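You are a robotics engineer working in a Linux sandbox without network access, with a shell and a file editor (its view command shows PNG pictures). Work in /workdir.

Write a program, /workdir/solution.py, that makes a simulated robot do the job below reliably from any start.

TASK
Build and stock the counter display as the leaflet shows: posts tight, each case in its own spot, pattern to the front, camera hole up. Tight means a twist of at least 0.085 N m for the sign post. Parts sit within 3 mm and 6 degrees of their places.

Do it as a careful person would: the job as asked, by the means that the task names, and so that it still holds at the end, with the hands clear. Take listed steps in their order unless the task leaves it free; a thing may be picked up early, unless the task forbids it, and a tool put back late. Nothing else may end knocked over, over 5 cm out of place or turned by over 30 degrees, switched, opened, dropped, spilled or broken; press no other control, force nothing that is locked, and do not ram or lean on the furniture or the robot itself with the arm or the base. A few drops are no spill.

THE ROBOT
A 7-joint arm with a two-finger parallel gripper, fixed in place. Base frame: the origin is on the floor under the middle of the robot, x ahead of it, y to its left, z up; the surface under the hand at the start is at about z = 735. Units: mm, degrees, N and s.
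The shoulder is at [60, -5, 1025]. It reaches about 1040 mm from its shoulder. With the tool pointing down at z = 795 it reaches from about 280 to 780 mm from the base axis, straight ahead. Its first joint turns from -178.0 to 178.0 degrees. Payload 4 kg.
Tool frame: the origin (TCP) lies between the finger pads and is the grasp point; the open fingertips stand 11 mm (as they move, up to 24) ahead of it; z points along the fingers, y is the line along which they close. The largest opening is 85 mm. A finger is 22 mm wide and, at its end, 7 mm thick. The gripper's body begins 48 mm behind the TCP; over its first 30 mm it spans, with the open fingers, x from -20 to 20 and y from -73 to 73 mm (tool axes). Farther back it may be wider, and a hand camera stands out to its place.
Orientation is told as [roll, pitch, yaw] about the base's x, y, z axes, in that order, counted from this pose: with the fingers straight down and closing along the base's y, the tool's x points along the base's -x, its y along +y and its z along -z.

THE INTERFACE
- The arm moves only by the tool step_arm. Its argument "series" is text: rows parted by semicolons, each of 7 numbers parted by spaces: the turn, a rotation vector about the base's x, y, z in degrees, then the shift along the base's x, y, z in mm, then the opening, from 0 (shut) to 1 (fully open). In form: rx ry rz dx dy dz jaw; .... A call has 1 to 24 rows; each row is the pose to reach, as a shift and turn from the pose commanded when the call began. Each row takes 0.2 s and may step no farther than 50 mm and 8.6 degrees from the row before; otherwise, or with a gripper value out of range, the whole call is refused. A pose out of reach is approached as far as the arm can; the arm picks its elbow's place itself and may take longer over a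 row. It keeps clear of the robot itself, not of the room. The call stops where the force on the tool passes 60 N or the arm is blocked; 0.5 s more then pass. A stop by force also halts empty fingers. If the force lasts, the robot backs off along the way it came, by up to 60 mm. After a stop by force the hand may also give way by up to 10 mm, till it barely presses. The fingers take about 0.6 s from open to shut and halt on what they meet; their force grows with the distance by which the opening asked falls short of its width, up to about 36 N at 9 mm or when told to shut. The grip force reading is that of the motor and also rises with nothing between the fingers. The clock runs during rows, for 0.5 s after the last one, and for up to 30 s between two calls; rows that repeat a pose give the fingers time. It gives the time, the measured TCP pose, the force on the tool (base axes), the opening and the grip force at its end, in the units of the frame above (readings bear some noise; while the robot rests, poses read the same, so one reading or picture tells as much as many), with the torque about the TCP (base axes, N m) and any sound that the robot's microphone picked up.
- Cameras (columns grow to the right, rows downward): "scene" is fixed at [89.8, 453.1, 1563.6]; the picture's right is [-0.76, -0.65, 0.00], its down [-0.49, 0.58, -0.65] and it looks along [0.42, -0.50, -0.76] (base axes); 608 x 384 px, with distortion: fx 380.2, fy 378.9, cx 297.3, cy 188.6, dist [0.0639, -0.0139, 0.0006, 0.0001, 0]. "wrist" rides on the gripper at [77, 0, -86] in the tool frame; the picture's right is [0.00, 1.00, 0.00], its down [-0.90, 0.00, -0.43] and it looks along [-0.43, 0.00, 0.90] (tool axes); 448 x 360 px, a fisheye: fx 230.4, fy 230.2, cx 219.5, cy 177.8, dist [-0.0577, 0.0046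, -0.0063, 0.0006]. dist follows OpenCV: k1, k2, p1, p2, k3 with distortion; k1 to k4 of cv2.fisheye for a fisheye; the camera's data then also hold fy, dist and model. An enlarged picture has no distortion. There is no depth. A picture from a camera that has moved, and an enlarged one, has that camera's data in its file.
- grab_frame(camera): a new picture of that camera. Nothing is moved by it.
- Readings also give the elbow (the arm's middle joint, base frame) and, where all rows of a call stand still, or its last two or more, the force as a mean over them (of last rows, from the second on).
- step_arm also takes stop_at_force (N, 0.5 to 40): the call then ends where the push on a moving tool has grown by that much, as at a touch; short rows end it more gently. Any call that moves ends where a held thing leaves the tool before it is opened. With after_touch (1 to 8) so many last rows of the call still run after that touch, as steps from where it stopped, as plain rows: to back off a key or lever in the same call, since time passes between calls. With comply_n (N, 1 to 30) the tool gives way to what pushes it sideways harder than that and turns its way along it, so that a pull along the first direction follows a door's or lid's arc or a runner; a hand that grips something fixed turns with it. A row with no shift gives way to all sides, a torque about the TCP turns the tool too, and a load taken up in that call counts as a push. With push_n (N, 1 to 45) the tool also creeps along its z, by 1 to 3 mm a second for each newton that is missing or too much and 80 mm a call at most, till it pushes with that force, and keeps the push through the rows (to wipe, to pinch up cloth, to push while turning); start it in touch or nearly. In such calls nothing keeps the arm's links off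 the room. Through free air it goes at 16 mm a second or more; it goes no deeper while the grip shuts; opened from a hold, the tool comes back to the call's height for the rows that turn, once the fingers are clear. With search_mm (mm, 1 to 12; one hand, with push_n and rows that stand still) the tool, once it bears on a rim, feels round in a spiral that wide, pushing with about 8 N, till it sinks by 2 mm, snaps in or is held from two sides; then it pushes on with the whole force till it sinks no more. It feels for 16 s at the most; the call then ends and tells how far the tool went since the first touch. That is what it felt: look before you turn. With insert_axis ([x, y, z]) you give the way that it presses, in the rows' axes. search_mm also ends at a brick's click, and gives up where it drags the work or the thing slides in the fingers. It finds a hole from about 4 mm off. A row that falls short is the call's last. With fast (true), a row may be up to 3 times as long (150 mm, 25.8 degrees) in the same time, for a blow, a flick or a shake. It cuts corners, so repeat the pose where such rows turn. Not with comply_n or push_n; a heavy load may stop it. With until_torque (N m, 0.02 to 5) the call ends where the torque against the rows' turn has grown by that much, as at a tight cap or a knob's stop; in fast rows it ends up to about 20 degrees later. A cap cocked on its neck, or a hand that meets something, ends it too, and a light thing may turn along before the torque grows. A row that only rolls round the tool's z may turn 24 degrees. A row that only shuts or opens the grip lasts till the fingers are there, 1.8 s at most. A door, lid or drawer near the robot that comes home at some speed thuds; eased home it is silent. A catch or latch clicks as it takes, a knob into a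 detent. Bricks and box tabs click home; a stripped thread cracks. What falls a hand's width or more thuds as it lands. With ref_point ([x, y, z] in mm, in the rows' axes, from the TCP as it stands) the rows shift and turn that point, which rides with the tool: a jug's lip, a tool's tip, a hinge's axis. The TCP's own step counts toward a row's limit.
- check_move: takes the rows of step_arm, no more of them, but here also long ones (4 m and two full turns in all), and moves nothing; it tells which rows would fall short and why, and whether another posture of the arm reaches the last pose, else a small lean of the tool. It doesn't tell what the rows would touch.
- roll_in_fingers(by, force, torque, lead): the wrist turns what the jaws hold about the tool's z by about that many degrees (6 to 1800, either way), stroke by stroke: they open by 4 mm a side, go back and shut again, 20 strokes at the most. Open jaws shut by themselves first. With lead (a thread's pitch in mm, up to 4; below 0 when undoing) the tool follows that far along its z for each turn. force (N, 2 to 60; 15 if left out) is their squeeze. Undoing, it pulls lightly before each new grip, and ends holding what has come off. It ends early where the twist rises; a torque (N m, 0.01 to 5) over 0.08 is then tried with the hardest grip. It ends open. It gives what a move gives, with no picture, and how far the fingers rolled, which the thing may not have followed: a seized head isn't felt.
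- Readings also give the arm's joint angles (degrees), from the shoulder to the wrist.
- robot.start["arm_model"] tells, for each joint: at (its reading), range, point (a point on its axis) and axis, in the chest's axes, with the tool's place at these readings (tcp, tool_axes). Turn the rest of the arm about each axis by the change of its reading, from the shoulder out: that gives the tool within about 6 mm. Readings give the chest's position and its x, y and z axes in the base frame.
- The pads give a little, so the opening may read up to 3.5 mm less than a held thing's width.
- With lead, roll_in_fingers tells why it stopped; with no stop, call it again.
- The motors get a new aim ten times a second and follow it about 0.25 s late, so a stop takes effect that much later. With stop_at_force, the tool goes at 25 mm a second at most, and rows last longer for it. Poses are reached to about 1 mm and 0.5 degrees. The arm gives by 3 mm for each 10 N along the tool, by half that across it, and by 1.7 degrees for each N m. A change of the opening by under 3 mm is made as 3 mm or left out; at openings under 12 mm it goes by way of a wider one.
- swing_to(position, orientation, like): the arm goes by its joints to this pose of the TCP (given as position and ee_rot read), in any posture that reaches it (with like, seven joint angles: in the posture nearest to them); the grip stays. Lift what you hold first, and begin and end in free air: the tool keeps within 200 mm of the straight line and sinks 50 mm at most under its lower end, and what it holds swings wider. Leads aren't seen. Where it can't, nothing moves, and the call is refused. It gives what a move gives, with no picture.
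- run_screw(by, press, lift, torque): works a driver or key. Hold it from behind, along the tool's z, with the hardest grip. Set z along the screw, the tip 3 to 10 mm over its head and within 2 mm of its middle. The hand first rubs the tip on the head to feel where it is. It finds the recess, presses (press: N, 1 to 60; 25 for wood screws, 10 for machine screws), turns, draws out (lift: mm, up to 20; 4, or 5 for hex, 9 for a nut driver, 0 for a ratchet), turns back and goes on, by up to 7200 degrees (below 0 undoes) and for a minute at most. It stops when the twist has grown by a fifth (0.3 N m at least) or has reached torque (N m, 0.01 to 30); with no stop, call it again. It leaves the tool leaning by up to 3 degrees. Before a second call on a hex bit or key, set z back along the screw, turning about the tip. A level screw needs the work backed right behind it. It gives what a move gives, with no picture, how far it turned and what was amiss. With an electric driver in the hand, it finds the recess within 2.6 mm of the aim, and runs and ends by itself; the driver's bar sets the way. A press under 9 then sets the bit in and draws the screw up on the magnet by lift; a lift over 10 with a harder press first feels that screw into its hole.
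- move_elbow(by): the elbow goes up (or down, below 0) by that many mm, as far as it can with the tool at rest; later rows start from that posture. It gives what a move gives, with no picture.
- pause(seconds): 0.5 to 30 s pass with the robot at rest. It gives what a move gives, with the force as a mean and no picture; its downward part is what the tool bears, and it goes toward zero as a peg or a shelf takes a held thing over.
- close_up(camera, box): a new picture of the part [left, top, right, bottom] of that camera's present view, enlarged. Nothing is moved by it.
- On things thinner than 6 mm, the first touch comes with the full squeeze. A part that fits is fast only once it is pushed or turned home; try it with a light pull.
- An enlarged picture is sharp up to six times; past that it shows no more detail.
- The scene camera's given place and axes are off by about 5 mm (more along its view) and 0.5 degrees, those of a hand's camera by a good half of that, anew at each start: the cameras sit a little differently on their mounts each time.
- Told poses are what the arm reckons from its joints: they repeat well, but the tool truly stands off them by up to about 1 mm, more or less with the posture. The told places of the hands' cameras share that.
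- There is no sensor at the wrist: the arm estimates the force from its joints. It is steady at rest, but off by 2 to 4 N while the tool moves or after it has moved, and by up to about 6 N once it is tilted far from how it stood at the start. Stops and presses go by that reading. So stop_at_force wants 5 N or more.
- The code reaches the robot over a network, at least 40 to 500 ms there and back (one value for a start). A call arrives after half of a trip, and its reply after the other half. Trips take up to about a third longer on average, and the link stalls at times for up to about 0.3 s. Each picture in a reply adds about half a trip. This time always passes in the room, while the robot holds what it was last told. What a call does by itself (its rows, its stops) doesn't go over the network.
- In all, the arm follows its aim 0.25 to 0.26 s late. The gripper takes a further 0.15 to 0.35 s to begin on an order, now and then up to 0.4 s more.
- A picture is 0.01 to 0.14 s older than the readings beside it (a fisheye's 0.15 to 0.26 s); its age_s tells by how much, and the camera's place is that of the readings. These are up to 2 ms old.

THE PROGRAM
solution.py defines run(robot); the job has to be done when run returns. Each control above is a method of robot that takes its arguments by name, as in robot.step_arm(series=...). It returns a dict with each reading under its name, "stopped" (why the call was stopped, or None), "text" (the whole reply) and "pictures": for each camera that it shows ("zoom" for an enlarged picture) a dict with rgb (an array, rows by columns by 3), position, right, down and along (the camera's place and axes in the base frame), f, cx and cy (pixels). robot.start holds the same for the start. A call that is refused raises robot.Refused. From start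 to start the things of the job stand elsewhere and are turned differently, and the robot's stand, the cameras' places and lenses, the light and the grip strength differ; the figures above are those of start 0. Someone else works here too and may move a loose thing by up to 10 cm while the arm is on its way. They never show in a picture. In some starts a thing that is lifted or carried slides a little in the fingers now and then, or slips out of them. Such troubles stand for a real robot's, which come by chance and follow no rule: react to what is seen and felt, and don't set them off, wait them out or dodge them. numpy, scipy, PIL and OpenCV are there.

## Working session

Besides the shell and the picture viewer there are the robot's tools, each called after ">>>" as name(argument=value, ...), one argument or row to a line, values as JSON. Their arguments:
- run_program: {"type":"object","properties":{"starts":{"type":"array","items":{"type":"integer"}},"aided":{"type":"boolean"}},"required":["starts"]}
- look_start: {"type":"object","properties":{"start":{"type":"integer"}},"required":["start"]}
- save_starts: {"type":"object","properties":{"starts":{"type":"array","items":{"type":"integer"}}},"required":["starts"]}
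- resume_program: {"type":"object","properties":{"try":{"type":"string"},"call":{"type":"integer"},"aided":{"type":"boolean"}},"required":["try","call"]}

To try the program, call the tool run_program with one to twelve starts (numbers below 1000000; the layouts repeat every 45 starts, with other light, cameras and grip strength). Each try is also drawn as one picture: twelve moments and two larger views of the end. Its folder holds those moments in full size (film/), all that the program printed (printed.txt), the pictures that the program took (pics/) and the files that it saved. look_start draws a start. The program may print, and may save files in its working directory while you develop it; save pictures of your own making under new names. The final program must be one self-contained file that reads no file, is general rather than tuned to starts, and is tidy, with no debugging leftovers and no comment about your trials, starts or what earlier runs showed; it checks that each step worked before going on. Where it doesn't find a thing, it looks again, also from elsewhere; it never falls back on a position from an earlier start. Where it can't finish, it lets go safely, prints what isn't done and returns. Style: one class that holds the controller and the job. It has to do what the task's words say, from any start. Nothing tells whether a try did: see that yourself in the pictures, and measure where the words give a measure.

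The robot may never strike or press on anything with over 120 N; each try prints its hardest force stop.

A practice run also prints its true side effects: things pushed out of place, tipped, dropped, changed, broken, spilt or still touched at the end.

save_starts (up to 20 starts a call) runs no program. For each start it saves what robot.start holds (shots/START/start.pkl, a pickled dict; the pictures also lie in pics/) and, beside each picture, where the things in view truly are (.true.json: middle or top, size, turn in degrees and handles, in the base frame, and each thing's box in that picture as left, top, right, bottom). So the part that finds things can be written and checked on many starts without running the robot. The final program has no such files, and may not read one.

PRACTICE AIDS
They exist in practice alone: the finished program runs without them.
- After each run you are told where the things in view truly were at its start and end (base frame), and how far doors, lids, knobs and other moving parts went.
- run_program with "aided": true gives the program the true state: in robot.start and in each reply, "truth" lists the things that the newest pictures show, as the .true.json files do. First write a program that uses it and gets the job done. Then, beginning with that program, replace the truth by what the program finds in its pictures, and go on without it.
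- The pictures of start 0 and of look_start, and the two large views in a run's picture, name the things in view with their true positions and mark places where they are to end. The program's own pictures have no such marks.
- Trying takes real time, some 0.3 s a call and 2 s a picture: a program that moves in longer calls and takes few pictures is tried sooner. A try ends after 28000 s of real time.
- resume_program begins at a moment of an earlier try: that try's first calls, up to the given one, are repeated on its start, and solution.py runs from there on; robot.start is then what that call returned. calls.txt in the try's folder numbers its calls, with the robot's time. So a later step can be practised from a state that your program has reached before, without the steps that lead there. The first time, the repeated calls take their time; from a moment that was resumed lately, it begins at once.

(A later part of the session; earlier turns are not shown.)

```bash
cd /workdir/dev/src; cat f_3act.py
```

```text
    # ------------------------------------------------------------ taking and setting down

    def candidates(self, step):
        """The known parts that would do for a step."""
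        taken = [other.part for other in self.steps if other is not step]
        return [part for part in self.parts if part.kind == step.kind and part.colour == step.colour
                and not any(part is other for other in taken)]

    def choose(self, step):
        """The part that is easiest to take for a step; it is searched for if none is known."""
        if not self.survey(lambda: bool(self.candidates(step))):
            step.part = self.new_part(step.kind, step.colour, self.seat(step))
            step.part.lost = True
            self.parts.append(step.part)
            raise RuntimeError('the part was not found')
        return min(self.candidates(step), key=lambda part: self.best_grip(step, part).cost
                   + 0.01 * norm((part.pose - self.seat(step))[:2, 3]) - 3 * HARD * (part is step.part))

    def close_up_of(self, part):
        return self.close_view(apply(part.pose, part.shape.corners), 16)

    def look_round(self, part):
        """Brings a part's stand and the loose parts near it up to date. Tells whether the part is still known."""
        view = self.wide_view()
        if part.carrier is not None and not self.measure(part.carrier, [view], STAND_SPREAD):
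            raise RuntimeError(f'the {part.carrier.kind} was not seen')
        self.find_loose(view, part.pose[:3, 3], 160)
        return any(part is other for other in self.parts)

    def clear_above(self, tool, least=0.0):
        """The pose raised by at least so much, and farther if the wide open hand needs it."""
        tools = pose(np.outer(np.arange(least, 330, 10), UP)) @ tool
        return tools[np.argmax(clearance(tools, hand_boxes(FULL_OPENING), self.obstacles()) > 8)]

    def perch(self, tool):
        """The nearest pose that leaves the open hand clear and is well within the arm's reach."""
        tools = np.array([self.clear_above(other) for other in self.outward(tool, both_ways(15, 30, 45, 60))])
        return tools[np.argmin(np.maximum(self.posture(tools)[1], 0.8))]

    def fetch(self, step):
        """Takes the part for a step and lifts it clear. A loose part is measured from two sides first."""
        for _ in range(8):
            part = self.choose(step)
            plan, views = self.best_grip(step, part), []
            if plan.cost > 3 * HARD:
                step.part, part.lost = part, True
                raise RuntimeError('the part cannot be gripped where it lies')
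            above = self.perch(plan.tool @ pose(-(HANDLING[part.kind].depth + 55) * UP))
            if part.carrier is None:
                sides = np.array([self.perch(pose(above[:3, 1] * 60 * side) @ above) for side in SIDES])
                self.travel(sides[np.argmin(sides[:, 2, 3] + 100 * self.posture(sides)[1])])
                views.append(self.close_up_of(part))
            self.travel(above)
            count = len(self.parts)
            if not self.look_round(part):
                if part is step.part and len(self.parts) < count:
                    self.parts.append(part)
                    part.lost = True
                    raise RuntimeError('the part is not where it was left')
                continue
            step.part = part
            views.insert(0, self.close_up_of(part))
            if part.pose[2, 2] < 0.9 and part.kind != 'post':
                self.refit(part, views, end_for_end(part.shape, [part.pose]), FALLEN_ROUNDS[1:])
            if not self.measure(part, views, SPREADS[part.kind], least=FAIR_FIT - 0.03 * (TRIES - step.tries)):
                part.lost = True
                raise RuntimeError('the part was not seen from close by')
            self.settle(part)
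            expected, plan = plan.tool, self.best_grip(step, part)
            if norm((expected - plan.tool)[:3, 3]) < 30 and norm(turn_of(plan.tool @ inv(expected))) < 20:
                self.take(part, plan)
                if not plan.parks:
                    return
                self.park()
        raise RuntimeError('the part could not be taken')

    def take(self, part, plan):
        rule = HANDLING[part.kind]
        self.misses.append(plan.tool)
        self.set_jaws(plan.width + 13)
        side = max(AXES @ part.pose[:3, :3].T, key=lambda normal: normal @ plan.tool[:3, 1])
        above = pose(unit(UP - side * side[2]) * (rule.depth + 6)) @ plan.tool
        self.move(raised(above, max(8.0, (self.tool - above)[2, 3] - 30)))
        self.trim(above)
        if self.sink(plan.tool, 3.0, 8) > 1.5:
            raise RuntimeError('the fingers met something')
        self.set_jaws(plan.width - rule.squeeze)
        if not plan.width - 4.5 < self.reading['grip_width'] < plan.width + plan.slack:
            raise RuntimeError('the fingers did not close on the part')
        self.held, self.width, part.carrier = part, max(plan.width, self.reading['grip_width']), None
        self.spare_place = plan.end @ inv(plan.hold) if plan.parks else part.pose
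        self.parking, self.misses = plan.parks, []
        miss = inv(self.tool) @ part.pose @ plan.hold
        self.grip = pose(miss[:3, 3] * (1, 0, 1), turn_of(miss) * (0, 1, 0)) @ inv(plan.hold)
        self.move(raised(self.tool, 26 + rule.sag), 3.0)

    def park(self):
        """Sets the held part down away from its seat, by touch."""
        part, place = self.held, self.spare_place
        waiting = raised(place, 26 + HANDLING[part.kind].sag)
        for nudge in NUDGES:
            self.travel(waiting @ inv(self.grip))
            part.pose = self.tool @ self.grip
            with suppress(RuntimeError):
                self.find_grip([self.close_up_of(part)])
            if self.astray(waiting) > 12:
                continue
            tool = pose((*nudge, 0)) @ place @ inv(self.grip)
            self.trim(raised(tool, 22))
            if self.sink(raised(tool, -14), 1.5, 6) < (20 if part.kind in ('case', 'card', 'sign') else 28):
                self.let_go()
                part.pose, part.parked = place, part.parked + 1
                return self.withdraw()
        raise RuntimeError('the part could not be set down')

    def find_grip(self, views):
        """Finds how the part sits in the fingers. The farther it seems to have slid, the better it has to fit."""
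        part, rule = self.held, HANDLING[self.held.kind]
        known, pads = part.pose, self.tool @ pose((fingertip(self.width) - rule.depth / 2) * UP)
        tries = [(0, 0, (1, 0.3, 3, rule.wobble, 0.1, rule.wobble))]
        lever, down = apply(inv(pads) @ known, part.shape.corners.mean(0)), -pads[2, :3]
        hanging = np.degrees(np.arctan2(down[0], down[2]) - np.arctan2(lever[0], lever[2]))
        tries += [(drop, swing, (rule.sway, 0.3, 3.5, max(rule.wobble, 1), 1.7, rule.wobble)) for drop, swing in SLIDES
                  if drop < rule.depth and min(hanging, -7) - 4 < swing < max(hanging, 7) + 4]
        best, best_share, bar = known, 0.0, 0.0
        for number, (drop, swing, spread) in enumerate(tries):
            part.pose = raised(pads @ pose(turn=(0, swing, 0)) @ inv(pads) @ known, -drop)
            change, share = self.fit(views, [part], spread, pads)
            slid = inv(pads) @ change @ part.pose @ inv(known) @ pads
            merit = share - 0.06 * (number > 0) - 0.005 * (norm(slid[:3, 3]) + norm(turn_of(slid)))
            if merit > bar:
                best, best_share, bar = change @ part.pose, share, merit
            if bar > 0.72:
                break
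        if best_share < 0.5:
            raise RuntimeError('the part was not seen in the hand')
        part.pose, self.grip = best, inv(self.tool) @ best

    def look_at_hand(self, step, earlier=()):
        """Measures how the part sits in the fingers and, in the same pictures, the display. Gives the close-ups.

        Earlier close-ups have the part in the same place before another background, and so tell the two apart.
        """
        part, rule = self.held, HANDLING[self.held.kind]
        part.pose = self.tool @ self.grip
        corners = apply(part.pose, part.shape.corners)
        views = [self.close_view(np.vstack([corners, apply(self.seat(step), ring(35, 0))]))]
        if rule.aside:
            feet = corners[part.shape.corners[:, 2] < 1]
            views.append(self.close_view(feet[np.argsort(apply(inv(self.tool), feet)[:, 0])[-2:]]))
        for view in earlier:
            carried = self.tool @ inv(view.tool)
            view.tool, view.camera, view.hand = self.tool, carried @ view.camera, moved(carried, view.hand)
        self.find_grip([*views, *earlier])
        self.look_at_display([self.wide_view(), views[0]])
        for on in step.on:
            seen = on.kind == 'post' or self.measure(on.part, views, (0.5, 0.5, 0.01, 0.01, 0.01, 0.5), search=False)
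            if on.kind == 'holder' and not seen and not self.measure(on.part, views, SEATED):
                on.part.lost = True
                raise RuntimeError('the holder was not seen')
        return views

    def look_at_display(self, views):
        self.lay_level(self.plinth, self.deck)
        if not self.measure(self.plinth, views, STAND_SPREAD):
            raise RuntimeError('the plinth was not seen')

    def look_at_posts(self, posts):
        """Measures the tip of the post under the camera, which is far nearer to the hand than the plinth is."""
        tips = [apply(post.pose, ring(8, SHOULDER + 10)) for post in posts]
        view = self.close_view(max(tips, key=lambda tip: apply(inv(self.tool), tip)[0, 0]))
        change, share = self.fit([view], posts, (1.5, 1.5, 0.3, 0.01, 0.01, 0.01))
        for post in posts if share >= GOOD_FIT else ():
            self.shift(post, change)

    def astray(self, place):
        """How far any corner of the held part is from where it would be at a place."""
        return np.abs(apply(self.held.pose - place, self.held.shape.corners)).max()

    def line_up(self, step):
        """Brings the held part to a little above its seat and measures it. Gives the placing and the close-ups."""
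        rule, views = HANDLING[step.kind], []
        for _ in range(4):
            cost, placing = self.best_placing(step, self.held, inv(self.grip), self.width)
            if cost > 3 * HARD:
                self.parking = True
                raise RuntimeError('the part cannot be fitted as it is held')
            waiting = pose((0, -rule.aside, 12 + rule.sag)) @ placing.enter
            self.travel(self.seat(step) @ waiting @ inv(self.grip))
            views = self.look_at_hand(step)
            if self.astray(self.seat(step) @ waiting) < 7:
                if step.kind == 'sign':
                    self.look_at_posts([on.part for on in step.on])
                return placing, views
        raise RuntimeError('the part would not line up')

    def insert(self, goal, depth):
        """Lowers the held part so deep into its seat, and tells if it went in. A case that jams is eased round."""
        left, play = self.sink(goal, 1.2, 6), min(0.6 * depth, HANDLING[self.held.kind].play)
        if self.held.kind == 'case' and play <= left < depth - 1:
            felt = self.send(np.zeros((2, 3)), np.zeros((2, 3)), push_n=6, search_mm=3, insert_axis=[0, 0, -1])
            left = (self.tool - goal)[2, 3] if not felt or 'sank' in felt else left
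        return left < play

    def set_down(self, step):
        """Lowers the held part into its seat, a little to one side or another if it catches, and lets go."""
        for nudge in NUDGES:
            placing, views = self.line_up(step)
            enter, end = pose((*nudge, 2.5)) @ placing.enter, pose((*nudge, 0)) @ placing.end
            self.move(raised(self.seat(step) @ enter @ inv(self.grip), 1.5))
            self.look_at_hand(step, views)
            if self.astray(self.seat(step) @ enter) > 7:
                continue
            self.trim(self.seat(step) @ enter @ inv(self.grip))
            if self.insert(self.seat(step) @ end @ inv(self.grip), (placing.enter - placing.end)[2, 3]):
                break
            self.move(raised(self.seat(step) @ enter @ inv(self.grip), 2), 2.0)
        else:
            raise RuntimeError('the part did not go in')
        self.let_go()
        step.part.pose, step.part.lost, step.turned = self.seat(step), True, 0.0
        step.part.carrier = self.plinth
        if step.kind != 'post':
            self.withdraw()
            self.inspect(step)

    def screw(self, step):
        """Lines the hand up with a post that stands on its stud, and turns the post until it is tight."""
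        step.part.lost = True
        middle = apply(step.part.pose, (SHOULDER - HANDLING['post'].depth + 4 + fingertip(14)) * UP)
        tool = tool_pose((*middle, 0, 0, self.here()[5]))
        if norm(self.tool[:3, 3] - middle) > 8:
            self.travel(raised(tool, 70))
            self.set_jaws(30)
        self.trim(tool)
        for _ in range(6):
            stop = self.command('roll_in_fingers', by=720, force=60, torque=TIGHT, lead=PITCH)
            step.turned += abs(self.reading['fingers rolled'])
            if stop and 'torque asked' not in stop:
                break
            if stop and (step.turned > 1000 or abs(self.reading['fingers rolled']) < 15):
                self.opening = self.reading['grip_width']
                self.withdraw()
                return self.inspect(step)
        raise RuntimeError('the post did not get tight')

    def let_go(self):
        self.held.pose = self.tool @ self.grip
        self.held = None
        self.set_jaws(self.width + LET_GO)

    def withdraw(self):
        """Rises until the hand is free, and opens it wide."""
        self.move(raised(self.tool, 22), 3.0)
        self.move(self.clear_above(self.tool, 25))
        self.set_jaws(FULL_OPENING)

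    def sits(self, step):
        """Whether the foot of a step's part is in its seat, whichever way round it fits."""
        part, seat = step.part, self.seat(step)
        feet = part.shape.corners[part.shape.corners[:, 2] < 1]
        for turn in HANDLING[step.kind].turns:
            turned = part.pose @ pose(turn=turn * UP)
            off = np.abs(apply(inv(seat) @ turned, feet) - feet)
            if off.max() < 7.0 and (off[:, 2].max() < 3.8 or step.kind == 'post'):
                part.pose, part.carrier = turned if off.max() < 3.8 and step.kind != 'post' else seat, self.plinth
                return True
        return False

    def inspect(self, step):
        """Looks whether a step's part sits in its seat: from where the hand is, and if in doubt from other sides."""
        part, used, views = step.part, [], []
        tipping = SPREADS[part.kind][3] if part.kind in ('case', 'card') else 0.0
        spreads = np.add(SEATED, (0, 0, 0, tipping, 0, 0)), np.maximum(SPREADS[part.kind], (2, 2, 5, 0, 0, 0))
        part.lost = True
        self.look_at_display([self.wide_view()])
        for repeat in range(3):
            if repeat:
                part.pose = self.seat(step)
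                self.travel(self.vantage(apply(part.pose, part.shape.face[2] * UP), 220, used, subject=part))
            used.append(self.tool)
            views = [self.close_up_of(part), *views[:1]]
            if self.measure(part, views, *spreads) and self.sits(step):
                part.lost = False
                return
        raise RuntimeError('the part does not sit right')

    def straighten(self, step):
        """A case tips forward in its holder. Rocking it back sets its foot to the front wall, and it stays upright."""
        case, seat = step.part, self.seat(step)
        if apply(inv(self.plinth.pose @ step.seat) @ case.pose, case.shape.face[2] / 2 * UP)[1] > -2.2:
            return
        opening, height = 36.0, case.shape.face[2] - 10
        tools = np.array([[seat @ pose((0, face - 11, height + fingertip(opening)), yaw * UP) @ DOWN
                           for yaw in (90, 270)] for face in (-23, 8)])
        costs = sum(self.difficulty(pair, opening, case) for pair in tools)
        costs += 0.01 * np.abs(self.posture(tools[0])[0][:, 6] - self.reading['joint angles'][6])
        free, pushed = tools[:, costs.argmin()]
        self.set_jaws(opening)
        self.travel(raised(free, 25))
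        self.trim(free)
        self.move(pushed, 2.5)
        self.move(free, 2.0)
        case.pose = seat @ pose((0, -0.8, 0), (1, 0, 0))
        self.withdraw()
        self.inspect(step)
```

```bash
cd /workdir/dev/src; cat f_1find.py
```

```text
    # ------------------------------------------------------------ finding things

    @staticmethod
    def new_part(kind, colour, place, carrier=None):
        return SimpleNamespace(kind=kind, colour=colour, shape=SHAPES[kind], pose=place, carrier=carrier,
                               share=0.0, lost=False, parked=0)

    def new_stand(self, kind, place, contents):
        """The tray or the rack, and after it the parts that stand in it."""
        stand = self.new_part(kind, 'wood', place)
        return [stand] + [self.new_part(name, colour, place @ spot_, stand) for name, colour, spot_ in contents]

    def lay_level(self, stand, height):
        self.shift(stand, levelled(stand.pose, height) @ inv(stand.pose))

    def forget(self, part):
        self.parts = [other for other in self.parts if other is not part]

    def loose(self, kind):
        """The parts of a kind that stand upright by themselves."""
        return [part for part in self.parts if part.kind == kind and part.carrier is None and part.pose[2, 2] > 0.995
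                and part is not self.held and not part.lost]

    def surest(self, view, options, spread=(3, 3, 3, 0.7, 0.7, 2.5)):
        """Of several guesses, each a list of parts, the one that fits the view best, moved to fit."""
        for members in options:
            change, share = self.fit([view], members, spread)
            for part in members:
                part.pose, part.share = change @ part.pose, share
        best = max(options, key=lambda members: members[0].share, default=None)
        return best if best and best[0].share >= SURE_FIT else None

    def find_plinth(self, view, middle, reach):
        guesses = spot(view, SHAPES['plinth'].face, 'wood', self.deck, middle, reach, 3)
        best = self.surest(view, [[self.new_part('plinth', 'wood', guess @ pose(turn=turn * UP))]
                                  for guess in guesses for turn in (0, 180)])
        return best and best[0]

    def find_tray(self, view, middle, reach):
        guesses = spot(view, SHAPES['tray'].face, 'wood', self.deck - 2, middle, reach, 2)
        best = self.surest(view, [self.new_stand('tray', guess @ pose(turn=turn * UP), TRAY)
                                  for guess in guesses if norm((guess - self.plinth.pose)[:2, 3]) > 170
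                                  for turn in (0, 90, 180, 270)])
        if best:
            self.tray = best[0]
            self.parts += best
            self.lay_level(self.tray, self.deck - 2)
            leaflet_stand = box((-170, 0, 0), (230, 40, 305))[None]
            self.keep_out += list(moved(self.tray.pose @ pose((0, 150, -22), (-25, 0, 0)), leaflet_stand))

    def find_rack(self, view, middle, reach):
        """Finds the rack by one of its cases, trying that case in each slot."""
        for colour in ('teal', 'green', 'blue', 'yellow', 'orange'):
            for guess in spot(view, SHAPES['case'].face, colour, MAT + 6, middle, reach, 1):
                if guess[:3, 1] @ self.plinth.pose[:3, 1] < 0:
                    guess = guess @ pose(turn=180 * UP)
                options = [self.new_stand('rack', guess @ pose((0, 5 - y, 15)), RACK) for y in RACK_ROWS]
                self.surest(view, options, (5, 5, 3, 0.4, 0.4, 2.5))
                for members in sorted(options, key=lambda members: -members[0].share):
                    if members[0].share >= SURE_FIT and self.name_cases(view, members[1:]):
                        self.rack = members[0]
                        self.parts += members
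                        return self.lay_level(self.rack, self.deck + 3)

    @staticmethod
    def name_cases(view, cases):
        """Names the cases by the colours of their tops. Tells whether each colour was there."""
        top = np.array(list(product(np.linspace(-30, 30, 13), (-3, 0, 3), [148])))
        colours = sample(view.image, np.array([project(view, apply(case.pose, top)) for case in cases]))
        votes = np.array([tinted(colours, name).mean(1) for name in CASE_COLOURS])
        names, columns = linear_sum_assignment(-votes)
        for name, column in zip(CASE_COLOURS, columns):
            cases[column].colour = name
        return votes[names, columns].min() > 0.3

    @staticmethod
    def settle(part):
        """Stands a loose part level on the mat or the bench, if it is nearly so. A lying post gets its x up."""
        if part.kind == 'post' and abs(part.pose[2, 2]) < 0.9:
            part.pose = part.pose @ pose(turn=np.degrees(np.arctan2(part.pose[2, 1], part.pose[2, 0])) * UP)
        height = part.pose[2, 3]
        level = MAT if height > (MAT + BENCH) / 2 else BENCH
        if part.kind in LOOSE and angle(part.pose[:3, 2], UP) < 1.5 and abs(height - level) < 3:
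            part.pose = levelled(part.pose, np.clip(height, level - 1.8, level + 1.2), part.shape.face[2])

    def find_loose(self, view, middle, reach, kinds=LOOSE):
        """Follows the loose parts round a place, forgets those that are gone and takes note of new ones."""
        for kind in kinds:
            for part in self.loose(kind):
                if norm(part.pose[:2, 3] - middle[:2]) < reach:
                    shown = len(self.outline(view, [part], np.eye(4))[0])
                    if shown > 60 and not self.measure(part, [view], SPREADS[kind], least=SURE_FIT):
                        self.forget(part)
                    self.settle(part)
        for kind in kinds:
            colour, count = LOOSE[kind]
            missing = count - sum(part.kind == kind for part in self.parts)
            guesses = spot(view, SHAPES[kind].face, colour, MAT, middle, reach, count + 3) if missing > 0 else []
            fresh = [[self.new_part(kind, colour, guess)] for guess in guesses]
            self.surest(view, fresh, SPREADS[kind] + np.array((1, 1, 0, 0, 0, 1)))
            for part, in sorted(fresh, key=lambda members: -members[0].share):
                free = clearance(part.pose[None], part.shape.boxes, self.obstacles(self.held)[1:])[0] > -4
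                if part.share >= SURE_FIT and free and missing > 0:
                    self.settle(part)
                    self.parts.append(part)
                    missing -= 1

    def calibrate(self):
        """Finds how the camera truly sits on the hand, from views of the plinth all round."""
        self.parts, sights = [self.plinth], []
        self.travel(pose((self.plinth.pose - self.tool)[:3, 3] * (1, 1, 0)) @ self.tool)
        for height, roll, lean in ((270, 0, 0), (180, -95, 0), (180, 95, 0), (230, 0, 24), (230, 0, -20)):
            bearing = self.bearing(self.plinth.pose[:3, 3])
            tool = tool_pose((*(self.plinth.pose[:3, 3] + height * UP), *pose(turn=bearing * UP)[:2, 0] * lean,
                              bearing + 180 + roll))
            self.travel(tool)
            view = self.close_view(apply(self.plinth.pose, self.plinth.shape.corners))
            change, share = self.fit([view], [self.plinth], (5, 5, 5, 1.5, 1.5, 1.5))
            if share < SURE_FIT:
                return False
            points = self.outline(view, [self.plinth], change)[0][::6]
            sights.append((view, apply(inv(change @ self.plinth.pose), points), project(view, points)))

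        def misses(x):
            for view, _, _ in sights:
                view.camera = view.told @ pose(x[:3], x[3:6])
            place = self.plinth.pose @ pose(x[6:9], x[9:])
            return np.concatenate([(project(view, apply(place, points)) - pixels).ravel()
                                   for view, points, pixels in sights] + [x / (5, 5, 5, .5, .5, .5, 9, 9, 9, 2, 2, 2)])

        best = least_squares(misses, np.zeros(12))
        self.mount_error = pose(best.x[:3], best.x[3:6])
        place = self.plinth.pose @ pose(best.x[6:9], best.x[9:])
        self.deck = place[2, 3]
        self.plinth.pose = levelled(place, self.deck)
        return np.sqrt(np.mean(best.fun ** 2)) < 1.0

    def start_up(self):
        """Finds the plinth, looking round the bench if need be, and calibrates the camera on it."""
        self.raise_elbow(anyway=True)
        for bearing in (15, 50, -20, 85, -55, 15):
            place = apply(pose(self.shoulder, bearing * UP), (420, 0, SURVEY_LEVEL + 20 - self.shoulder[2]))
            with suppress(RuntimeError):
                self.rise_to(SURVEY_LEVEL)
                self.travel(tool_pose((*place, 0, 0, bearing + 180)))
                self.cast *= colour_cast(self.wide_view().image)
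                self.plinth = self.find_plinth(self.wide_view(), place, 450)
                if self.plinth and self.calibrate():
                    for slot in (step.on[0] for step in self.steps if step.kind == 'card'):
                        slot.part = self.new_part('slot', None, self.plinth.pose @ slot.seat, self.plinth)
                        self.parts.append(slot.part)
                    return
        raise RuntimeError('the plinth was not found')

    def find_again(self, stand):
        """Looks from well above for the plinth, the tray or the rack, which someone may have moved."""
        used = []
        for _ in range(3):
            used.append(self.vantage(stand.pose[:3, 3], 420, used, SURVEY_LEVEL - 30, stand))
            self.travel(used[-1])
            view, known = self.wide_view(), stand.pose
            for reaches in ([3], [20, 6, 3], [60, 20, 6, 3]):
                for reach in reaches:
                    change, share = self.fit([view], self.family(stand), (reach, reach, 0.1, 0.01, 0.01, reach / 5))
                    self.shift(stand, change)
                if share >= GOOD_FIT and self.measure(stand, [view], STAND_SPREAD, least=FAIR_FIT):
                    return
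                self.shift(stand, known @ inv(stand.pose))
        raise RuntimeError(f'the {stand.kind} was not found')

    def fallen_poses(self, part, views, middle, reach):
        """Guesses at a lost part: where it was, in a seat or a slot, or lying any way up on the mat or a stand."""
        guesses = [part.pose] + [self.plinth.pose @ step.seat for step in self.steps if step.kind == part.kind]
        guesses += [stand.pose @ place for stand, contents in ((self.tray, TRAY), (self.rack, RACK))
                    for kind, _, place in contents if kind == part.kind]
        for top, view, (level, tilt) in product(AXES, views, ((MAT, 0), (self.deck, 0), (self.deck + 18, 11))):
            rest = resting(part.shape, top)
            face = apply(rest, part.shape.corners).max(0)
            if part.kind == 'post':
                face, rest = (SHOULDER / 2, 7, 6 if top[0] == 1 else STEADY), pose((SHOULDER / 2, 0, 6), (0, -90, 0))
            for guess in spot(view, face, part.colour, level, middle, reach, 4) if face[2] < STEADY else ():
                guesses += [guess @ pose(turn=turn * UP) @ pose(turn=(0, tilt, 0)) @ rest for turn in (0, 180)]
        centre = part.shape.corners.mean(0)
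        known = [apply(other.pose, centre) for other in self.parts if other.kind == part.kind and other is not part]
        return [guess for guess in guesses if norm((apply(guess, centre) - middle)[:2]) < reach + 60
                and all(norm((apply(guess, centre) - place)[:2]) > 12 for place in known)]

    def find_lost(self, part):
        """Looks for a lost part from two sides, first round where it was and then patch by patch."""
        last = np.r_[apply(part.pose, part.shape.corners.mean(0))[:2], self.deck]
        size = norm(np.ptp(part.shape.corners, axis=0))
        level, used = self.deck + 40 + min(size, 260), []
        looks = [(last, 240 + size / 2), (last, 440)] + [(patch, 420) for patch in apply(self.plinth.pose, PATCHES)]
        for middle, distance in looks:
            views = []
            for _ in range(2):
                with suppress(RuntimeError):
                    used.append(self.vantage(middle, distance, used[-3:], level, part))
                    self.travel(used[-1])
                    views.append(self.close_view(middle + ring(0.55 * distance, 0), 0))
            found = self.refit(part, views, self.fallen_poses(part, views, middle, distance / 2), FALLEN_ROUNDS)
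            if found and (part.kind != 'post' or part.pose[2, 2] > 0.9 or self.find_ends(part)):
                part.carrier, part.lost, part.parked = None, False, 0
                return self.settle(part)
        raise RuntimeError('the part was not found')

    def find_ends(self, post):
        """Measures a lying post by close-ups of its ends, as its bright sides tell little. Tells if it is there."""
        used, views = [], []
        for _ in range(2):
            used.append(self.vantage(apply(post.pose, SHOULDER / 2 * UP), 240, used, subject=post))
            self.travel(used[-1])
            views += [self.close_view(apply(post.pose, ring(35, end))) for end in (10, SHOULDER + 10)]
        guesses = end_for_end(post.shape, [post.pose @ pose(along * UP) for along in both_ways(14, 28)])
        return self.refit(post, views, guesses, FALLEN_ROUNDS[1:])

    def refit(self, part, views, guesses, rounds):
        """Gives a part the pose that explains the most edges, if that fits well. Long parts seldom turn over."""
        size, middle = np.ptp(part.shape.corners, axis=0), pose(part.shape.corners.mean(0))
        spread = np.r_[np.maximum((size + size.max()) / 45, 4),
                       np.minimum(900 / np.hypot(np.roll(size, 1), np.roll(size, 2)), 12)]
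        obstacles, known, results = self.obstacles(part, self.held)[1:], part.pose, []
        has_front = len(HANDLING[part.kind].turns) == 1
        for scale, by_chance, kept in rounds:
            results = []
            for part.pose in guesses:
                change, share = self.fit(views, [part], scale * spread, about=part.pose @ middle)
                place = change @ part.pose
                sunk = clearance(place[None], part.shape.boxes, obstacles)[0] < (-4 if part.kind in (*LOOSE, 'post') else -19)
                share -= 0.5 * (sunk or apply(place, part.shape.edges[:, 0])[:, 2].min() < BENCH - 4)
                length = sum(self.outline(view, [part], change)[2].sum() for view in views)
                likely = 1 + size.max() / 3000 * place[2, 2] + 0.1 * place[:3, 0] @ known[:3, 0] * has_front
                results.append(((share - by_chance) * length * likely, share, place))
            results = sorted(results, key=lambda result: -result[0])[:kept]
            guesses = end_for_end(part.shape, [place for _, _, place in results])
        found = bool(results) and results[0][1] >= FAIR_FIT
        part.pose = results[0][2] if found else known
        return found

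    def complete(self):
        counts = [sum(part.kind == kind for part in self.parts) >= count for kind, (_, count) in LOOSE.items()]
        return all(counts) and self.tray is not None and self.rack is not None

    def survey(self, enough):
        """Looks over the bench, patch by patch and then from other sides, until enough is known."""
        used = {}
        for patch in PATCHES * 3:
            if enough():
                return True
            middle = apply(self.plinth.pose, patch)
            with suppress(RuntimeError):
                tool = self.vantage(middle, 400, used.setdefault(patch, []), SURVEY_LEVEL - 30)
                used[patch].append(tool)
                if self.tray is None:
                    self.rise_to(SURVEY_LEVEL - 10)
                self.travel(tool)
                if self.tray is None or self.rack is None:
                    view = self.wide_view()
                    if self.tray is None:
                        self.find_tray(view, middle, 260)
                    if self.rack is None:
                        self.find_rack(view, middle, 260)
                self.find_loose(self.close_view(middle + ring(200, 0), 0), middle, 220)
        return enough()
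```

```bash
cd /workdir/dev; cat src/harness.py | head -200; ./lg.sh 046_start46 "fit#" | head -150
```

```text
# ================================================================ development harness
import os, pickle, time, json, traceback
np.set_printoptions(precision=2, suppress=True, linewidth=200)


class Counted:
    def __init__(self, robot, n=0):
        self._r, self.n, self.start, self.Refused = robot, n, robot.start, robot.Refused
        self.truth = robot.start.get('truth')

    def __getattr__(self, name):
        def call(**k):
            self.n += 1
            try: r = getattr(self._r, name)(**k)
            except self.Refused as e:
                self.n -= 1; print('   refused', name, e, {a: b for a, b in k.items() if a != 'series'}); raise
            with open('moves.txt', 'a') as f: say(self.n, name, r.get('clock'), r.get('position'), r.get('ee_rot'), r.get('contact_force'), r.get('grip_width'), r.get('joint angles'), (k.get('series') or '').split(';')[-1], len((k.get('series') or '').split(';')), file=f)
            if name == 'roll_in_fingers': print('   [%d] rolled' % self.n, r.get('fingers rolled'), r.get('grip_force'))
            if r.get('truth'): self.truth = r['truth']
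            if r.get('stopped'): print('   [%d] %s stopped: %s' % (self.n, name, r['stopped']), r.get('position'), r.get('contact_force'))
            if 'left the' in (r.get('stopped') or ''): NOTES.append('[%d] LEFT' % self.n)
            if 'sound' in r.get('text', ''): print('   [%d]' % self.n, [l for l in r['text'].split('\n') if 'sound' in l])
            return r
        return call


def six(T):
    return np.r_[T[:3, 3], turn_of(T)]


def overlay(self, view, members, change, name):
    im = cv2.resize(np.clip(view.image, 0, 255).astype(np.uint8)[:, :, ::-1], None, fx=2, fy=2, interpolation=cv2.INTER_CUBIC)
    P, T, _, _ = self.outline(view, members, change)
    if len(P) > 3:
        off, _, trust, gates = nearest_edges(view, P, T, 0.5, None)
        for u, ok in zip(project(view, P), (trust > 0) & (np.abs(off) < 0.8 * gates)):
            cv2.circle(im, tuple(int(round(((a + .5) * 2 - .5) * 16)) for a in u), 14, (0, 255, 0) if ok else (0, 0, 255), -1, cv2.LINE_AA, 4)
    os.makedirs('ov', exist_ok=True)
    cv2.imwrite('ov/' + name + '.jpg', im)


class Dev(DisplayBuilder):
    draw = True
    nfit = 0

    def fit(self, views, members, spread, about=None, search=True):
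        f = members[0].pose if about is None else about
        change, share = super().fit(views, members, spread, about, search)
        if about is not None and spread[0] > 1 and (members[0] is self.held or spread[0] > 1.5): return change, share
        self.nfit += 1
        n = getattr(self.robot, 'n', 0)
        print('   [%d] fit#%d %s%s %.2f d=%s -> %s' % (n, self.nfit, members[0].kind, '+' * (len(members) > 1), share, six(inv(f) @ change @ f), six(change @ members[0].pose)))
        if self.draw:
            os.makedirs('fits', exist_ok=True)
            index = lambda q: next((i for i, p in enumerate(self.parts) if p is q), None)
            strip = lambda p: dict(kind=p.kind, colour=p.colour, pose=p.pose.copy())
            pickle.dump(dict(parts=[strip(p) for p in self.parts if not any(p is m for m in members)], members=[strip(m) for m in members], keep_out=self.keep_out, cast=self.cast, spread=spread, frame=f, search=search, change=change, share=share, held=members[0] is self.held,
                             views=[{a: b for a, b in v.__dict__.items() if a not in ('image', 'maps')} for v in views]), open('fits/%03d_%d_%s.pkl' % (n, self.nfit, members[0].kind), 'wb'))
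            for k, v in enumerate(views): overlay(self, v, members, change, '%03d_%d_%s%d' % (n, self.nfit, members[0].kind, k))
        return change, share

    def as_view(self, picture):
        v = super().as_view(picture); v.call = getattr(self.robot, 'n', 0)
        return v

    def look_at_hand(self, step, earlier=()):
        before = self.grip
        views = super().look_at_hand(step, earlier)
        d = six(self.grip @ inv(before)); d[:3] = (inv(before) @ np.r_[0, 0, 0, 1] - inv(self.grip) @ np.r_[0, 0, 0, 1])[:3]
        if norm(d[:3]) > 3 or norm(d[3:]) > 3: note(self, 'slid %s' % d.round(1))
        return views

    def take(self, part, plan):
        print('  take', part.kind, part.colour, 'hold', coordinates(plan.hold, 0), 'cost %.1f' % plan.cost, 'parks' * plan.parks, 'tool', coordinates(plan.tool, 0), 'j', self.posture(plan.tool))
        if plan.parks or plan.cost > 80: note(self, 'cost %d' % plan.cost + ' parks' * plan.parks)
        super().take(part, plan)
        print('  taken width', self.reading['grip_width'], 'force', self.reading['contact_force'], self.reading['joint angles'])

    def line_up(self, step):
        p, views = super().line_up(step)
        print('  lined up', step.kind, 'end', six(p.end), 'grip', coordinates(inv(self.grip), 0), self.reading['joint angles'])
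        return p, views

    def inspect(self, step):
        try: super().inspect(step)
        finally: print('  inspected', step.kind, six(inv(self.seat(step)) @ step.part.pose), 'on plinth', six(inv(self.plinth.pose) @ step.part.pose))

    def sink(self, goal, pace, force):
        left = super().sink(goal, pace, force)
        if left > 3 + 5.5 * (self.held is not None and self.held.kind == 'post'): note(self, 'caught %.0f' % left)
        print('  sank, left %.1f' % left, 'F', self.reading['contact_force'])
        return left

    def insert(self, goal, depth):
        n = self.robot.n; ok = super().insert(goal, depth)
        if self.robot.n > n + 1: note(self, 'search>%.0f' % (self.tool - goal)[2, 3] + 'ok' * bool(ok))
        return ok

    def let_go(self):
        print('  let go at', six(inv(self.plinth.pose) @ self.tool @ self.grip), 'F', self.reading['contact_force'])
        super().let_go()

    drops = {}
    sends = 0

    def send(self, shifts, turns, **options):
        self.sends = self.sends + 1 if self.held is not None else 0
        k = next((k for k, s in enumerate(self.steps) if s.part is self.held), None) if self.held is not None else None
        if k in self.drops and self.sends == self.drops[k][0]:
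            cut = max(1, int(len(shifts) * self.drops.pop(k)[1]))
            wide = min(85, self.width + 14) / 85
            rows = [(*turn, *shift, self.opening / 85 if i < cut - 2 else wide) for i, (shift, turn) in enumerate(zip(shifts[:cut + 1], turns[:cut + 1]))]
            rows = rows[:16] + [(*rows[:16][-1][:6], wide)] * 7
            self.robot.step_arm(series=';'.join(' '.join(f'{v:.3f}' for v in row) for row in rows[:24]))
            note(self, 'DROP')
            return super().send(np.zeros((4, 3)), np.zeros((4, 3)))
        return super().send(shifts, turns, **options)

    def find_lost(self, part):
        self.save()
        super().find_lost(part)
        note(self, 'found %s up %s' % ((inv(self.plinth.pose) @ part.pose)[:3, 3].round(), part.pose[2, :3].round(2)))

    def command(self, name, **arguments):
        if name == 'swing_to' and self.plinth is not None: note(self, 'swing %s' % self.reading['joint angles'][1:5])
        return super().command(name, **arguments)

    def drive(self, way):
        ok = super().drive(way)
        if not ok: note(self, 'SHORT %s' % self.reading['joint angles'])
        return ok

    def find_ends(self, post):
        self.save()
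        return super().find_ends(post)

    def attempt(self, step, action, stake=1):
        k = next(k for k, s in enumerate(self.steps) if s is step)
        print('=== step', k, step.kind, step.colour, action.__name__)
        super().attempt(step, action, stake)
        if action.__name__ == 'install': self.save()
        if NOTES:
            SAID.append(1)
            if len(SAID) < 14: say(k, step.kind, *NOTES[:7])
            NOTES.clear()

    def work(self):
        self.save(); self.draw = True
        P = inv(self.plinth.pose)
        print('mount', six(self.mount_error), 'plinth', six(self.plinth.pose))
        print(self.complete(), self.robot.n, ' '.join('%s%s(%d,%d,%d|%.2f)' % (p.kind[:3], (p.colour or ' ')[0] * (p.kind == 'case'), *(P @ p.pose)[:3, 3], p.share) for p in self.parts))
        if not self.complete(): say('survey incomplete')
        rng = np.random.default_rng(int(abs(self.plinth.pose[0, 3]) * 1000))
        self.drops = {int(rng.choice(ks)): (int(rng.integers(*SENDS)), rng.uniform(0.3, 0.9)) for ks in GROUPS}
        super().work()

    def save(self):
        d = {k: v for k, v in self.__dict__.items() if k != 'robot'}
        d['reading'] = {k: v for k, v in d['reading'].items() if k != 'pictures'}
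        os.makedirs('st', exist_ok=True)
        pickle.dump(d, open('st/%d.pkl' % self.robot.n, 'wb'))
        print('== saved at call', self.robot.n, 'clock', self.reading['clock'], 'real %.0f' % (time.time() - T0), flush=True)

    @classmethod
    def restore(cls, robot, path):
        self = cls.__new__(cls)
        self.__dict__.update(pickle.load(open(path, 'rb')))
        self.robot = robot
        for p in self.parts: p.shape = SHAPES[p.kind]
        self.cast = getattr(self, 'cast', np.ones(3, np.float32))
        for p in self.parts: p.lost = getattr(p, 'lost', False); p.parked = getattr(p, 'parked', False)
        return self


NOTES, GROUPS, SENDS, LAST, SAID = [], [], (2, 4), 99, []


def note(b, text):
    NOTES.append('[%d] %s' % (b.robot.n, text)); print('  NOTE', text)


T0 = time.time()
import builtins
say = builtins.print


def print(*a, **k):
    with open('log.txt', 'a') as f: say(*a, file=f)
    if len(a) == 1 and isinstance(a[0], str) and a[0].split(':')[0] in HANDLING: NOTES.append(a[0][:70])
mount [ 3.03 -1.28 -1.69 0.09 -0.22 0.14] plinth [371.73 376.88 758.44 0. 0. -45.47]
True 29 pli(0,0,0|0.93) slo(-74,-67,0|0.00) slo(75,-68,0|0.00) tra(295,11,-2|0.92) pos(215,71,-2|0.92) pos(275,71,-2|0.92) sig(355,10,-2|0.92) car(240,-63,-12|0.92) car(240,-13,-12|0.92) ris
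=== step 0 post None install
 take post None hold [ 0. 0. 223.49 -0. -0. -120. ] cost 0.9 tool [ 571.43 272.54 979.86 -0.03 -0.15 -165.64]
 sank, left -0.3 F [-2.1, 1.3, 3.0]
 taken width 13.9 force [-0.8, -0.6, -1.3] [28.6, 39.1, 1.5, 54.2, -0.8, 86.7, -12.8]
 lined up post end [ 0. 0. 0.4 0. 0. 90. ] grip [ 0.31 0.84 222.69 -0.19 -0.12 -120. ] [49.2, 39.7, -19.9, 54.9, 12.3, 87.1, 39.0]
 [48] step_arm stopped: stopped in row 13: FORCE [362.2, 487.8, 985.8] [0.7, 0.5, 1.9]
 sank, left 4.5 F [0.7, 0.5, 1.9]
 let go at [-85.04 71.31 4.85 0.13 -0.07 89.95] F [0.7, 0.5, 1.9]
 [52] rolled 720.0 0.2
 [53] rolled 720.0 0.0
 [54] rolled 67.0 0.0
 [54] roll_in_fingers stopped: the twist at the wrist rose to the torque asked for [363.3, 489.3, 981.1] [-0.7, -0.9, -0.3]
 inspected post [ 0. 0. -0. 0. 0. 0.] on plinth [-85. 71. 0. 0. 0. 0.]
=== step 1 post None install
 take post None hold [ 0. 0. 223.49 -0. 0. -150. ] cost 1.0 tool [613.31 229.96 979.76 -0.09 -0.29 164.36]
 sank, left -0.3 F [-0.1, -0.6, 0.7]
 taken width 13.9 force [-1.1, -1.1, -2.6] [23.9, 42.5, 3.7, 47.8, -2.5, 89.9, -36.8]
 lined up post end [ 0. 0. 0.4 0. 0. 90. ] grip [ 0.2 0.36 222.58 -0.23 0.29 -150. ] [33.1, 37.7, -16.5, 58.0, 10.1, 86.1, 27.0]
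 [81] step_arm stopped: stopped in row 15: FORCE [482.7, 368.1, 985.7] [0.0, -0.6, 1.6]
 sank, left 4.0 F [0.0, -0.6, 1.6]
 let go at [85.13 71.48 4.38 -0.12 -0.16 90.03] F [0.0, -0.6, 1.6]
 [85] rolled 720.0 0.1
 [86] rolled 720.0 0.0
 [87] rolled 13.0 0.0
 [87] roll_in_fingers stopped: the twist at the wrist rose to the torque asked for [483.2, 368.7, 981.9] [-0.7, -1.3, -1.1]
 inspected post [-0. 0. 0. 0. 0. 0.] on plinth [85. 71. 0. 0. 0. 0.]
=== step 2 riser white install
 take riser white hold [ 0. 0. 61.84 0. -0. 90. ] cost 0.2 tool [396.99 68.14 803.29 0. -0. 179.67]
 sank, left -0.6 F [-0.3, -0.1, 2.2]
 taken width 46.0 force [-0.2, 0.5, -0.9] [11.2, 22.7, 0.1, 121.9, 0.0, 35.4, -10.9]
 lined up riser end [ 0. 0. 0.4 0. 0. 180. ] grip [ 0.05 -0.95 61.61 0.08 0.13 89.99] [57.0, 44.4, -15.6, 78.3, 12.7, 58.9, 59.4]
 sank, left -0.3 F [0.0, 1.8, 2.0]
 let go at [-150.67 28.1 0.13 -0.21 -0.25 -90.02] F [0.0, 1.8, 2.0]
 inspected riser [ 0.35 0.1 -0.12 -0. 0.01 -0.05] on plinth [-150.5 28.35 -0.12 -0.01 0. 89.95]
=== step 3 riser white install
 take riser white hold [ 0. 0. 64.41 0. -0. 180. ] cost 0.3 tool [ 510.15 49.98 806.59 0. -0. -141.91]
 sank, left -0.1 F [-0.6, 1.0, 2.7]
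 taken width 18.0 force [-1.2, -0.1, -0.6] [13.5, 32.6, 10.8, 102.0, -8.0, 46.1, 39.1]
 lined up riser end [0. 0. 0.4 0. 0. 0. ] grip [ -0.27 0.7 64.85 -0.72 -0.1 -179.93] [38.2, 39.5, 8.1, 85.6, -6.3, 55.3, 16.0]
 sank, left 0.9 F [-0.4, -1.1, 5.1]
 let go at [150.74 28.48 1.29 -0.02 -0.19 90.09] F [-0.4, -1.1, 5.1]
 inspected riser [-0.36 -0.71 0.17 -0. -0. -0. ] on plinth [151.11 27.64 0.17 -0. -0. 90. ]
=== step 4 shelf wood install
 take shelf wood hold [ -2.28 0. 24.57 -0. -6. 180. ] cost 1.6 tool [262.32 266.94 765.85 4.27 4.21 -45.41]
 sank, left 0.0 F [-1.5, -1.0, 1.2]
 taken width 46.0 force [0.0, -0.3, -0.8] [34.6, 28.4, -17.1, 126.2, 5.8, 25.9, 79.9]
 lined up shelf end [0. 0. 0.4 0. 0. 0. ] grip [ -2.97 0.06 24.99 0.08 -5.6 -179.76] [67.9, 38.9, 24.0, 85.4, -10.6, 58.9, -89.0]
 sank, left 0.3 F [-0.2, 0.0, 0.5]
 let go at [ 0.45 27.75 60.7 0.01 0.02 -0.45] F [-0.2, 0.0, 0.5]
 inspected shelf [-1.38 -0.5 0.06 -0. -0. -0.2 ] on plinth [-1.08 27.5 60.06 -0. -0. -0.33]
=== step 5 holder purple install
 take holder purple hold [ 24. -0. 30.15 0. -0. 180. ] cost 10.3 tool [ 295.8 659.84 770.82 0. -0. -102.58]
 sank, left -0.1 F [-0.9, -0.1, 2.1]
 taken width 24.0 force [-0.1, 0.2, -1.6] [68.7, 68.7, -6.6, 31.6, 6.2, 79.8, 5.0]
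 lined up holder end [ 0. 0. 0.4 0. 0. 180. ] grip [ 24.27 -0.01 29.78 -0.03 -0.1 179.98] [50.8, 41.5, -22.3, 77.7, 16.2, 63.7, 59.1]
 sank, left 0.5 F [0.2, -1.2, 1.3]
 let go at [-101.45 27.94 70.96 -0.16 0.38 179.57] F [0.2, -1.2, 1.3]
 inspected holder [ 1.01 0.67 0.14 -0. -0. 0. ] on plinth [-100.46 28.74 70.14 -0. -0. -0.33]
=== step 6 holder purple install
 take holder purple hold [ -2.94 -0. 31.31 -0. -7. 180. ] cost 14.1 tool [155.81 497.15 772.05 4.98 4.91 -45.4 ]
 sank, left 0.1 F [-1.2, 0.3, 1.5]
 taken width 24.0 force [-1.5, -0.9, -0.4] [60.3, 42.2, -23.9, 95.8, 15.4, 41.5, 45.4]
 lined up holder end [0. 0. 0.4 0. 0. 0. ] grip [ -4.26 0.42 33.87 -0.07 -6.91 -179.93] [61.6, 36.8, 12.0, 83.6, -0.3, 61.0, -97.8]
 sank, left 0.4 F [0.8, 0.5, 0.6]
 let go at [-1.18 27.2 70.8 -0.11 -0.38 -0.04] F [0.8, 0.5, 0.6]
 inspected holder [-0.6 -0.03 0.05 0. -0. 0.29] on plinth [-1.68 27.28 70.05 0. -0. 0.28]
=== step 7 holder purple install
 take holder purple hold [-26.94 0. 31.31 -0. -7. -0. ] cost 14.0 tool [106.16 402.45 771.4 5.7 4.07 125.51]
 sank, left 0.4 F [-1.6, -0.2, 1.7]
 taken width 24.0 force [-1.4, 0.0, -1.9] [83.5, 30.0, 5.3, 117.9, -15.8, 28.4, -120.0]
 lined up holder end [ 0. 0. 0.4 0. 0. 180. ] grip [-27.38 -0.2 30.9 -0.06 -6.82 -0.01] [35.1, 37.2, 5.5, 82.5, -11.6, 62.6, -70.9]
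 sank, left 0.4 F [-2.0, 0.4, 1.9]
 let go at [ 99.33 27.48 70.74 -0.1 0.12 179.77] F [-2.0, 0.4, 1.9]
 inspected holder [-0.32 0.41 0.18 -0. -0. 0.12] on plinth [99.01 27.57 70.18 -0. -0. -0.14]
=== step 8 holder purple install
 take holder purple hold [-0. 0. 37.15 0. -0. -0. ] cost 45.0 tool [117.41 464.43 778.04 0. -0. 134.6 ]
 sank, left 0.3 F [-0.2, 1.2, 0.5]
 taken width 24.0 force [-0.2, -0.2, -1.0] [86.7, 36.9, 6.0, 100.1, -5.3, 43.3, -123.3]
 lined up holder end [ 0. 0.43 2.89 12. -0. 0. ] grip [-1.16 -0.13 36.8 0.01 -0.1 0.12] [52.5, 33.6, -19.2, 109.6, 31.5, 30.9, 40.5]
 [329] step_arm stopped: stopped in row 5: the held thing left the tool; the commanded pose is now the measured one [274.4, 425.0, 805.3] [0.1, -0.5, 0.7]
holder: the part slipped out
=== step 8 holder purple track_down
 NOTE found [-98. -18. 10.] up [ 0.02 -1. -0.01]
=== step 7 holder purple check
 inspected holder [ 0.32 -0.05 0.32 -0. -0. 0.03] on plinth [99.65 27.1 70.32 -0. -0. -0.24]
=== step 6 holder purple check
 inspected holder [ 0.95 -0.44 0.18 0. -0. 0.55] on plinth [-0.13 27.18 70.18 0. -0. 0.28]
=== step 5 holder purple check
 inspected holder [ 0.72 -0.84 0.26 -0. -0. -0. ] on plinth [-100.75 27.25 70.26 -0. -0. -0.27]
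=== step 1 post None check
 inspected post [ 0. 0. 0. 0. -0. -0.] on plinth [85. 71. -0. 0. -0. -0.]
=== step 0 post None check
 inspected post [-0. 0. 0. 0. 0. 0.] on plinth [-85. 71. 0. 0. 0. 0.]
=== step 8 holder purple install
 take holder purple hold [ 0. 0. 32.16 0. -0. 0. ] cost 168.5 parks tool [188.62 534.46 772.79 0. -0. 134.6 ]
 NOTE cost 168 parks
 sank, left 0.0 F [-0.4, 1.0, 1.6]
 taken width 24.0 force [-0.4, -0.3, -1.6] [82.4, 45.7, 10.5, 82.5, -9.4, 52.7, -114.4]
 [378] step_arm stopped: stopped in row 16: FORCE [273.2, 280.6, 773.6] [0.6, -0.9, 2.0]
 NOTE caught 15
 sank, left 15.4 F [0.6, -0.9, 2.0]
 let go at [ -0.03 -140.58 -16.07 0.23 0.11 0.03] F [0.6, -0.9, 2.0]
 take holder purple hold [-26.94 0. 38.31 0. -7. 0. ] cost 265.0 tool [255.25 299.8 779.91 -4.98 -4.92 -45.34]
 NOTE cost 264
 sank, left -0.2 F [0.1, 0.2, -0.1]
 taken width 24.0 force [0.8, 0.2, -1.0] [54.0, 28.9, -11.0, 118.8, 19.7, 36.9, 54.8]
 lined up holder end [-0. 0.43 2.89 12. 0. 0. ] grip [-27.12 -0. 37.54 0.03 -6.71 0.41] [68.2, 34.7, -6.9, 104.7, 26.2, 36.5, 39.6]
 NOTE SHORT [69.4, 36.1, -5.5, 104.5, 25.7, 35.9, 40.2]
 lined up holder end [-0. 0.43 2.89 12. 0.08 0. ] grip [-27.48 0.02 38.65 -0.19 -6.74 0.14] [69.0, 34.6, -6.0, 104.9, 25.5, 36.0, 39.9]
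 lined up holder end [-0. 0.43 2.89 12. 0.01 0. ] grip [-27.81 0.26 39.17 -0.73 -6.79 0.05] [69.1, 34.8, -6.3, 104.3, 25.7, 37.1, 39.6]
 lined up holder end [ 0. 0.43 2.89 12. -0. 0. ] grip [-27.59 0.7 38.54 -1.33 -6.84 0.08] [68.1, 35.1, -7.2, 103.5, 25.4, 38.2, 40.4]
 lined up holder end [ 0. 0.43 2.89 -0.02 -18.82 179.01] grip [-28.86 0.53 40.51 -1.91 -6.88 -0.36] [74.7, 30.9, 23.9, 116.2, -39.4, 25.6, -66.1]
 NOTE slid [-1.8 0.4 2.4 -0.4 1. 0.4]
 [444] step_arm stopped: stopped in row 7: FORCE [294.5, 403.8, 802.5] [-1.7, -0.5, 0.4]
 NOTE caught 4
 sank, left 3.8 F [-1.7, -0.5, 0.4]
 NOTE slid [-3.5 0.4 1.3 0.8 -8.1 -0.4]
 lined up holder end [ 0. 0.43 2.89 -0.13 -18.81 179.01] grip [-23.5 -0.3 36.73 -1.39 0.2 -0.41] [82.1, 32.2, 26.9, 114.1, -24.8, 25.3, -85.0]
 [461] step_arm stopped: stopped in row 4: FORCE [291.3, 409.1, 803.8] [-1.1, -0.8, 1.5]
 NOTE caught 6
 sank, left 6.1 F [-1.1, -0.8, 1.5]
 NOTE slid [ -3.6 -0.1 1.9 0.2 -10.9 0.1]
holder: the part cannot be fitted as it is held
 [476] step_arm stopped: stopped in row 16: FORCE [259.7, 294.3, 777.6] [-0.1, -1.4, 1.7]
 NOTE caught 15
 sank, left 14.6 F [-0.1, -1.4, 1.7]
 let go at [ 1.8 -140.15 -16.44 -0.09 0.22 0.28] F [-0.1, -1.4, 1.7]
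=== step 8 holder purple install
 take holder purple hold [-26.94 0. 38.31 -0. -7. -0. ] cost 225.0 tool [255.49 298.69 779.84 -5. -4.9 -45.62]
 NOTE cost 225
 sank, left -0.2 F [0.8, 1.5, 1.3]
 taken width 24.0 force [-1.4, 0.6, -0.7] [57.4, 28.2, -6.3, 119.6, 16.4, 35.3, 57.9]
 lined up holder end [ 0. 0.43 2.89 12. -0. 0. ] grip [-26.68 -0.36 38.37 0.19 -6.71 0.14] [72.6, 34.3, -0.8, 105.1, 21.2, 35.1, 43.4]
 NOTE slid [ 0.5 -0.4 1.6 -1.1 2.8 0.1]
 lined up holder end [-0. 0.43 2.89 12. 0.02 0. ] grip [-27.59 0.29 36.86 -1.08 -9.53 0.17] [74.8, 35.8, -0.1, 102.6, 22.9, 39.0, 41.2]
 NOTE SHORT [74.8, 37.4, 0.5, 101.7, 21.2, 39.2, 42.9]
 lined up holder end [-0. 0.43 2.89 12. 0.01 0. ] grip [-28.21 0.43 36.37 -1.6 -11.51 0.12] [74.8, 35.8, 0.2, 102.4, 21.9, 39.1, 42.1]
 NOTE SHORT [75.9, 38.2, 0.7, 100.6, 22.6, 41.0, 41.0]
 lined up holder end [ 0. 0.43 2.89 12. -0.01 0. ] grip [-28.75 0.63 35.51 -1.83 -13.85 0.17] [75.4, 36.8, 0.0, 100.7, 22.8, 41.6, 41.1]
 NOTE SHORT [82.2, 31.2, 4.2, 114.6, 25.9, 37.0, 33.1]
 lined up holder end [ 0. 0.43 2.89 -0.09 -18.81 179.01] grip [-29.85 0.25 35.81 -2.4 -16.74 -0.06] [60.4, 30.8, 14.2, 117.8, -54.3, 27.0, -45.1]
holder: the part cannot be fitted as it is held
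 [550] step_arm stopped: stopped in row 16: FORCE [255.1, 298.8, 777.1] [-1.2, -0.7, 2.5]
 NOTE caught 15
 sank, left 15.1 F [-1.2, -0.7, 2.5]
 let go at [ 2.78 -140.57 -15.62 -0.3 0.35 0.06] F [-1.2, -0.7, 2.5]
=== step 8 holder purple install
 take holder purple hold [-26.94 0. 38.31 -0. -7. -0. ] cost 256.7 tool [255.11 298.1 780.25 -5.02 -4.87 -45.88]
```

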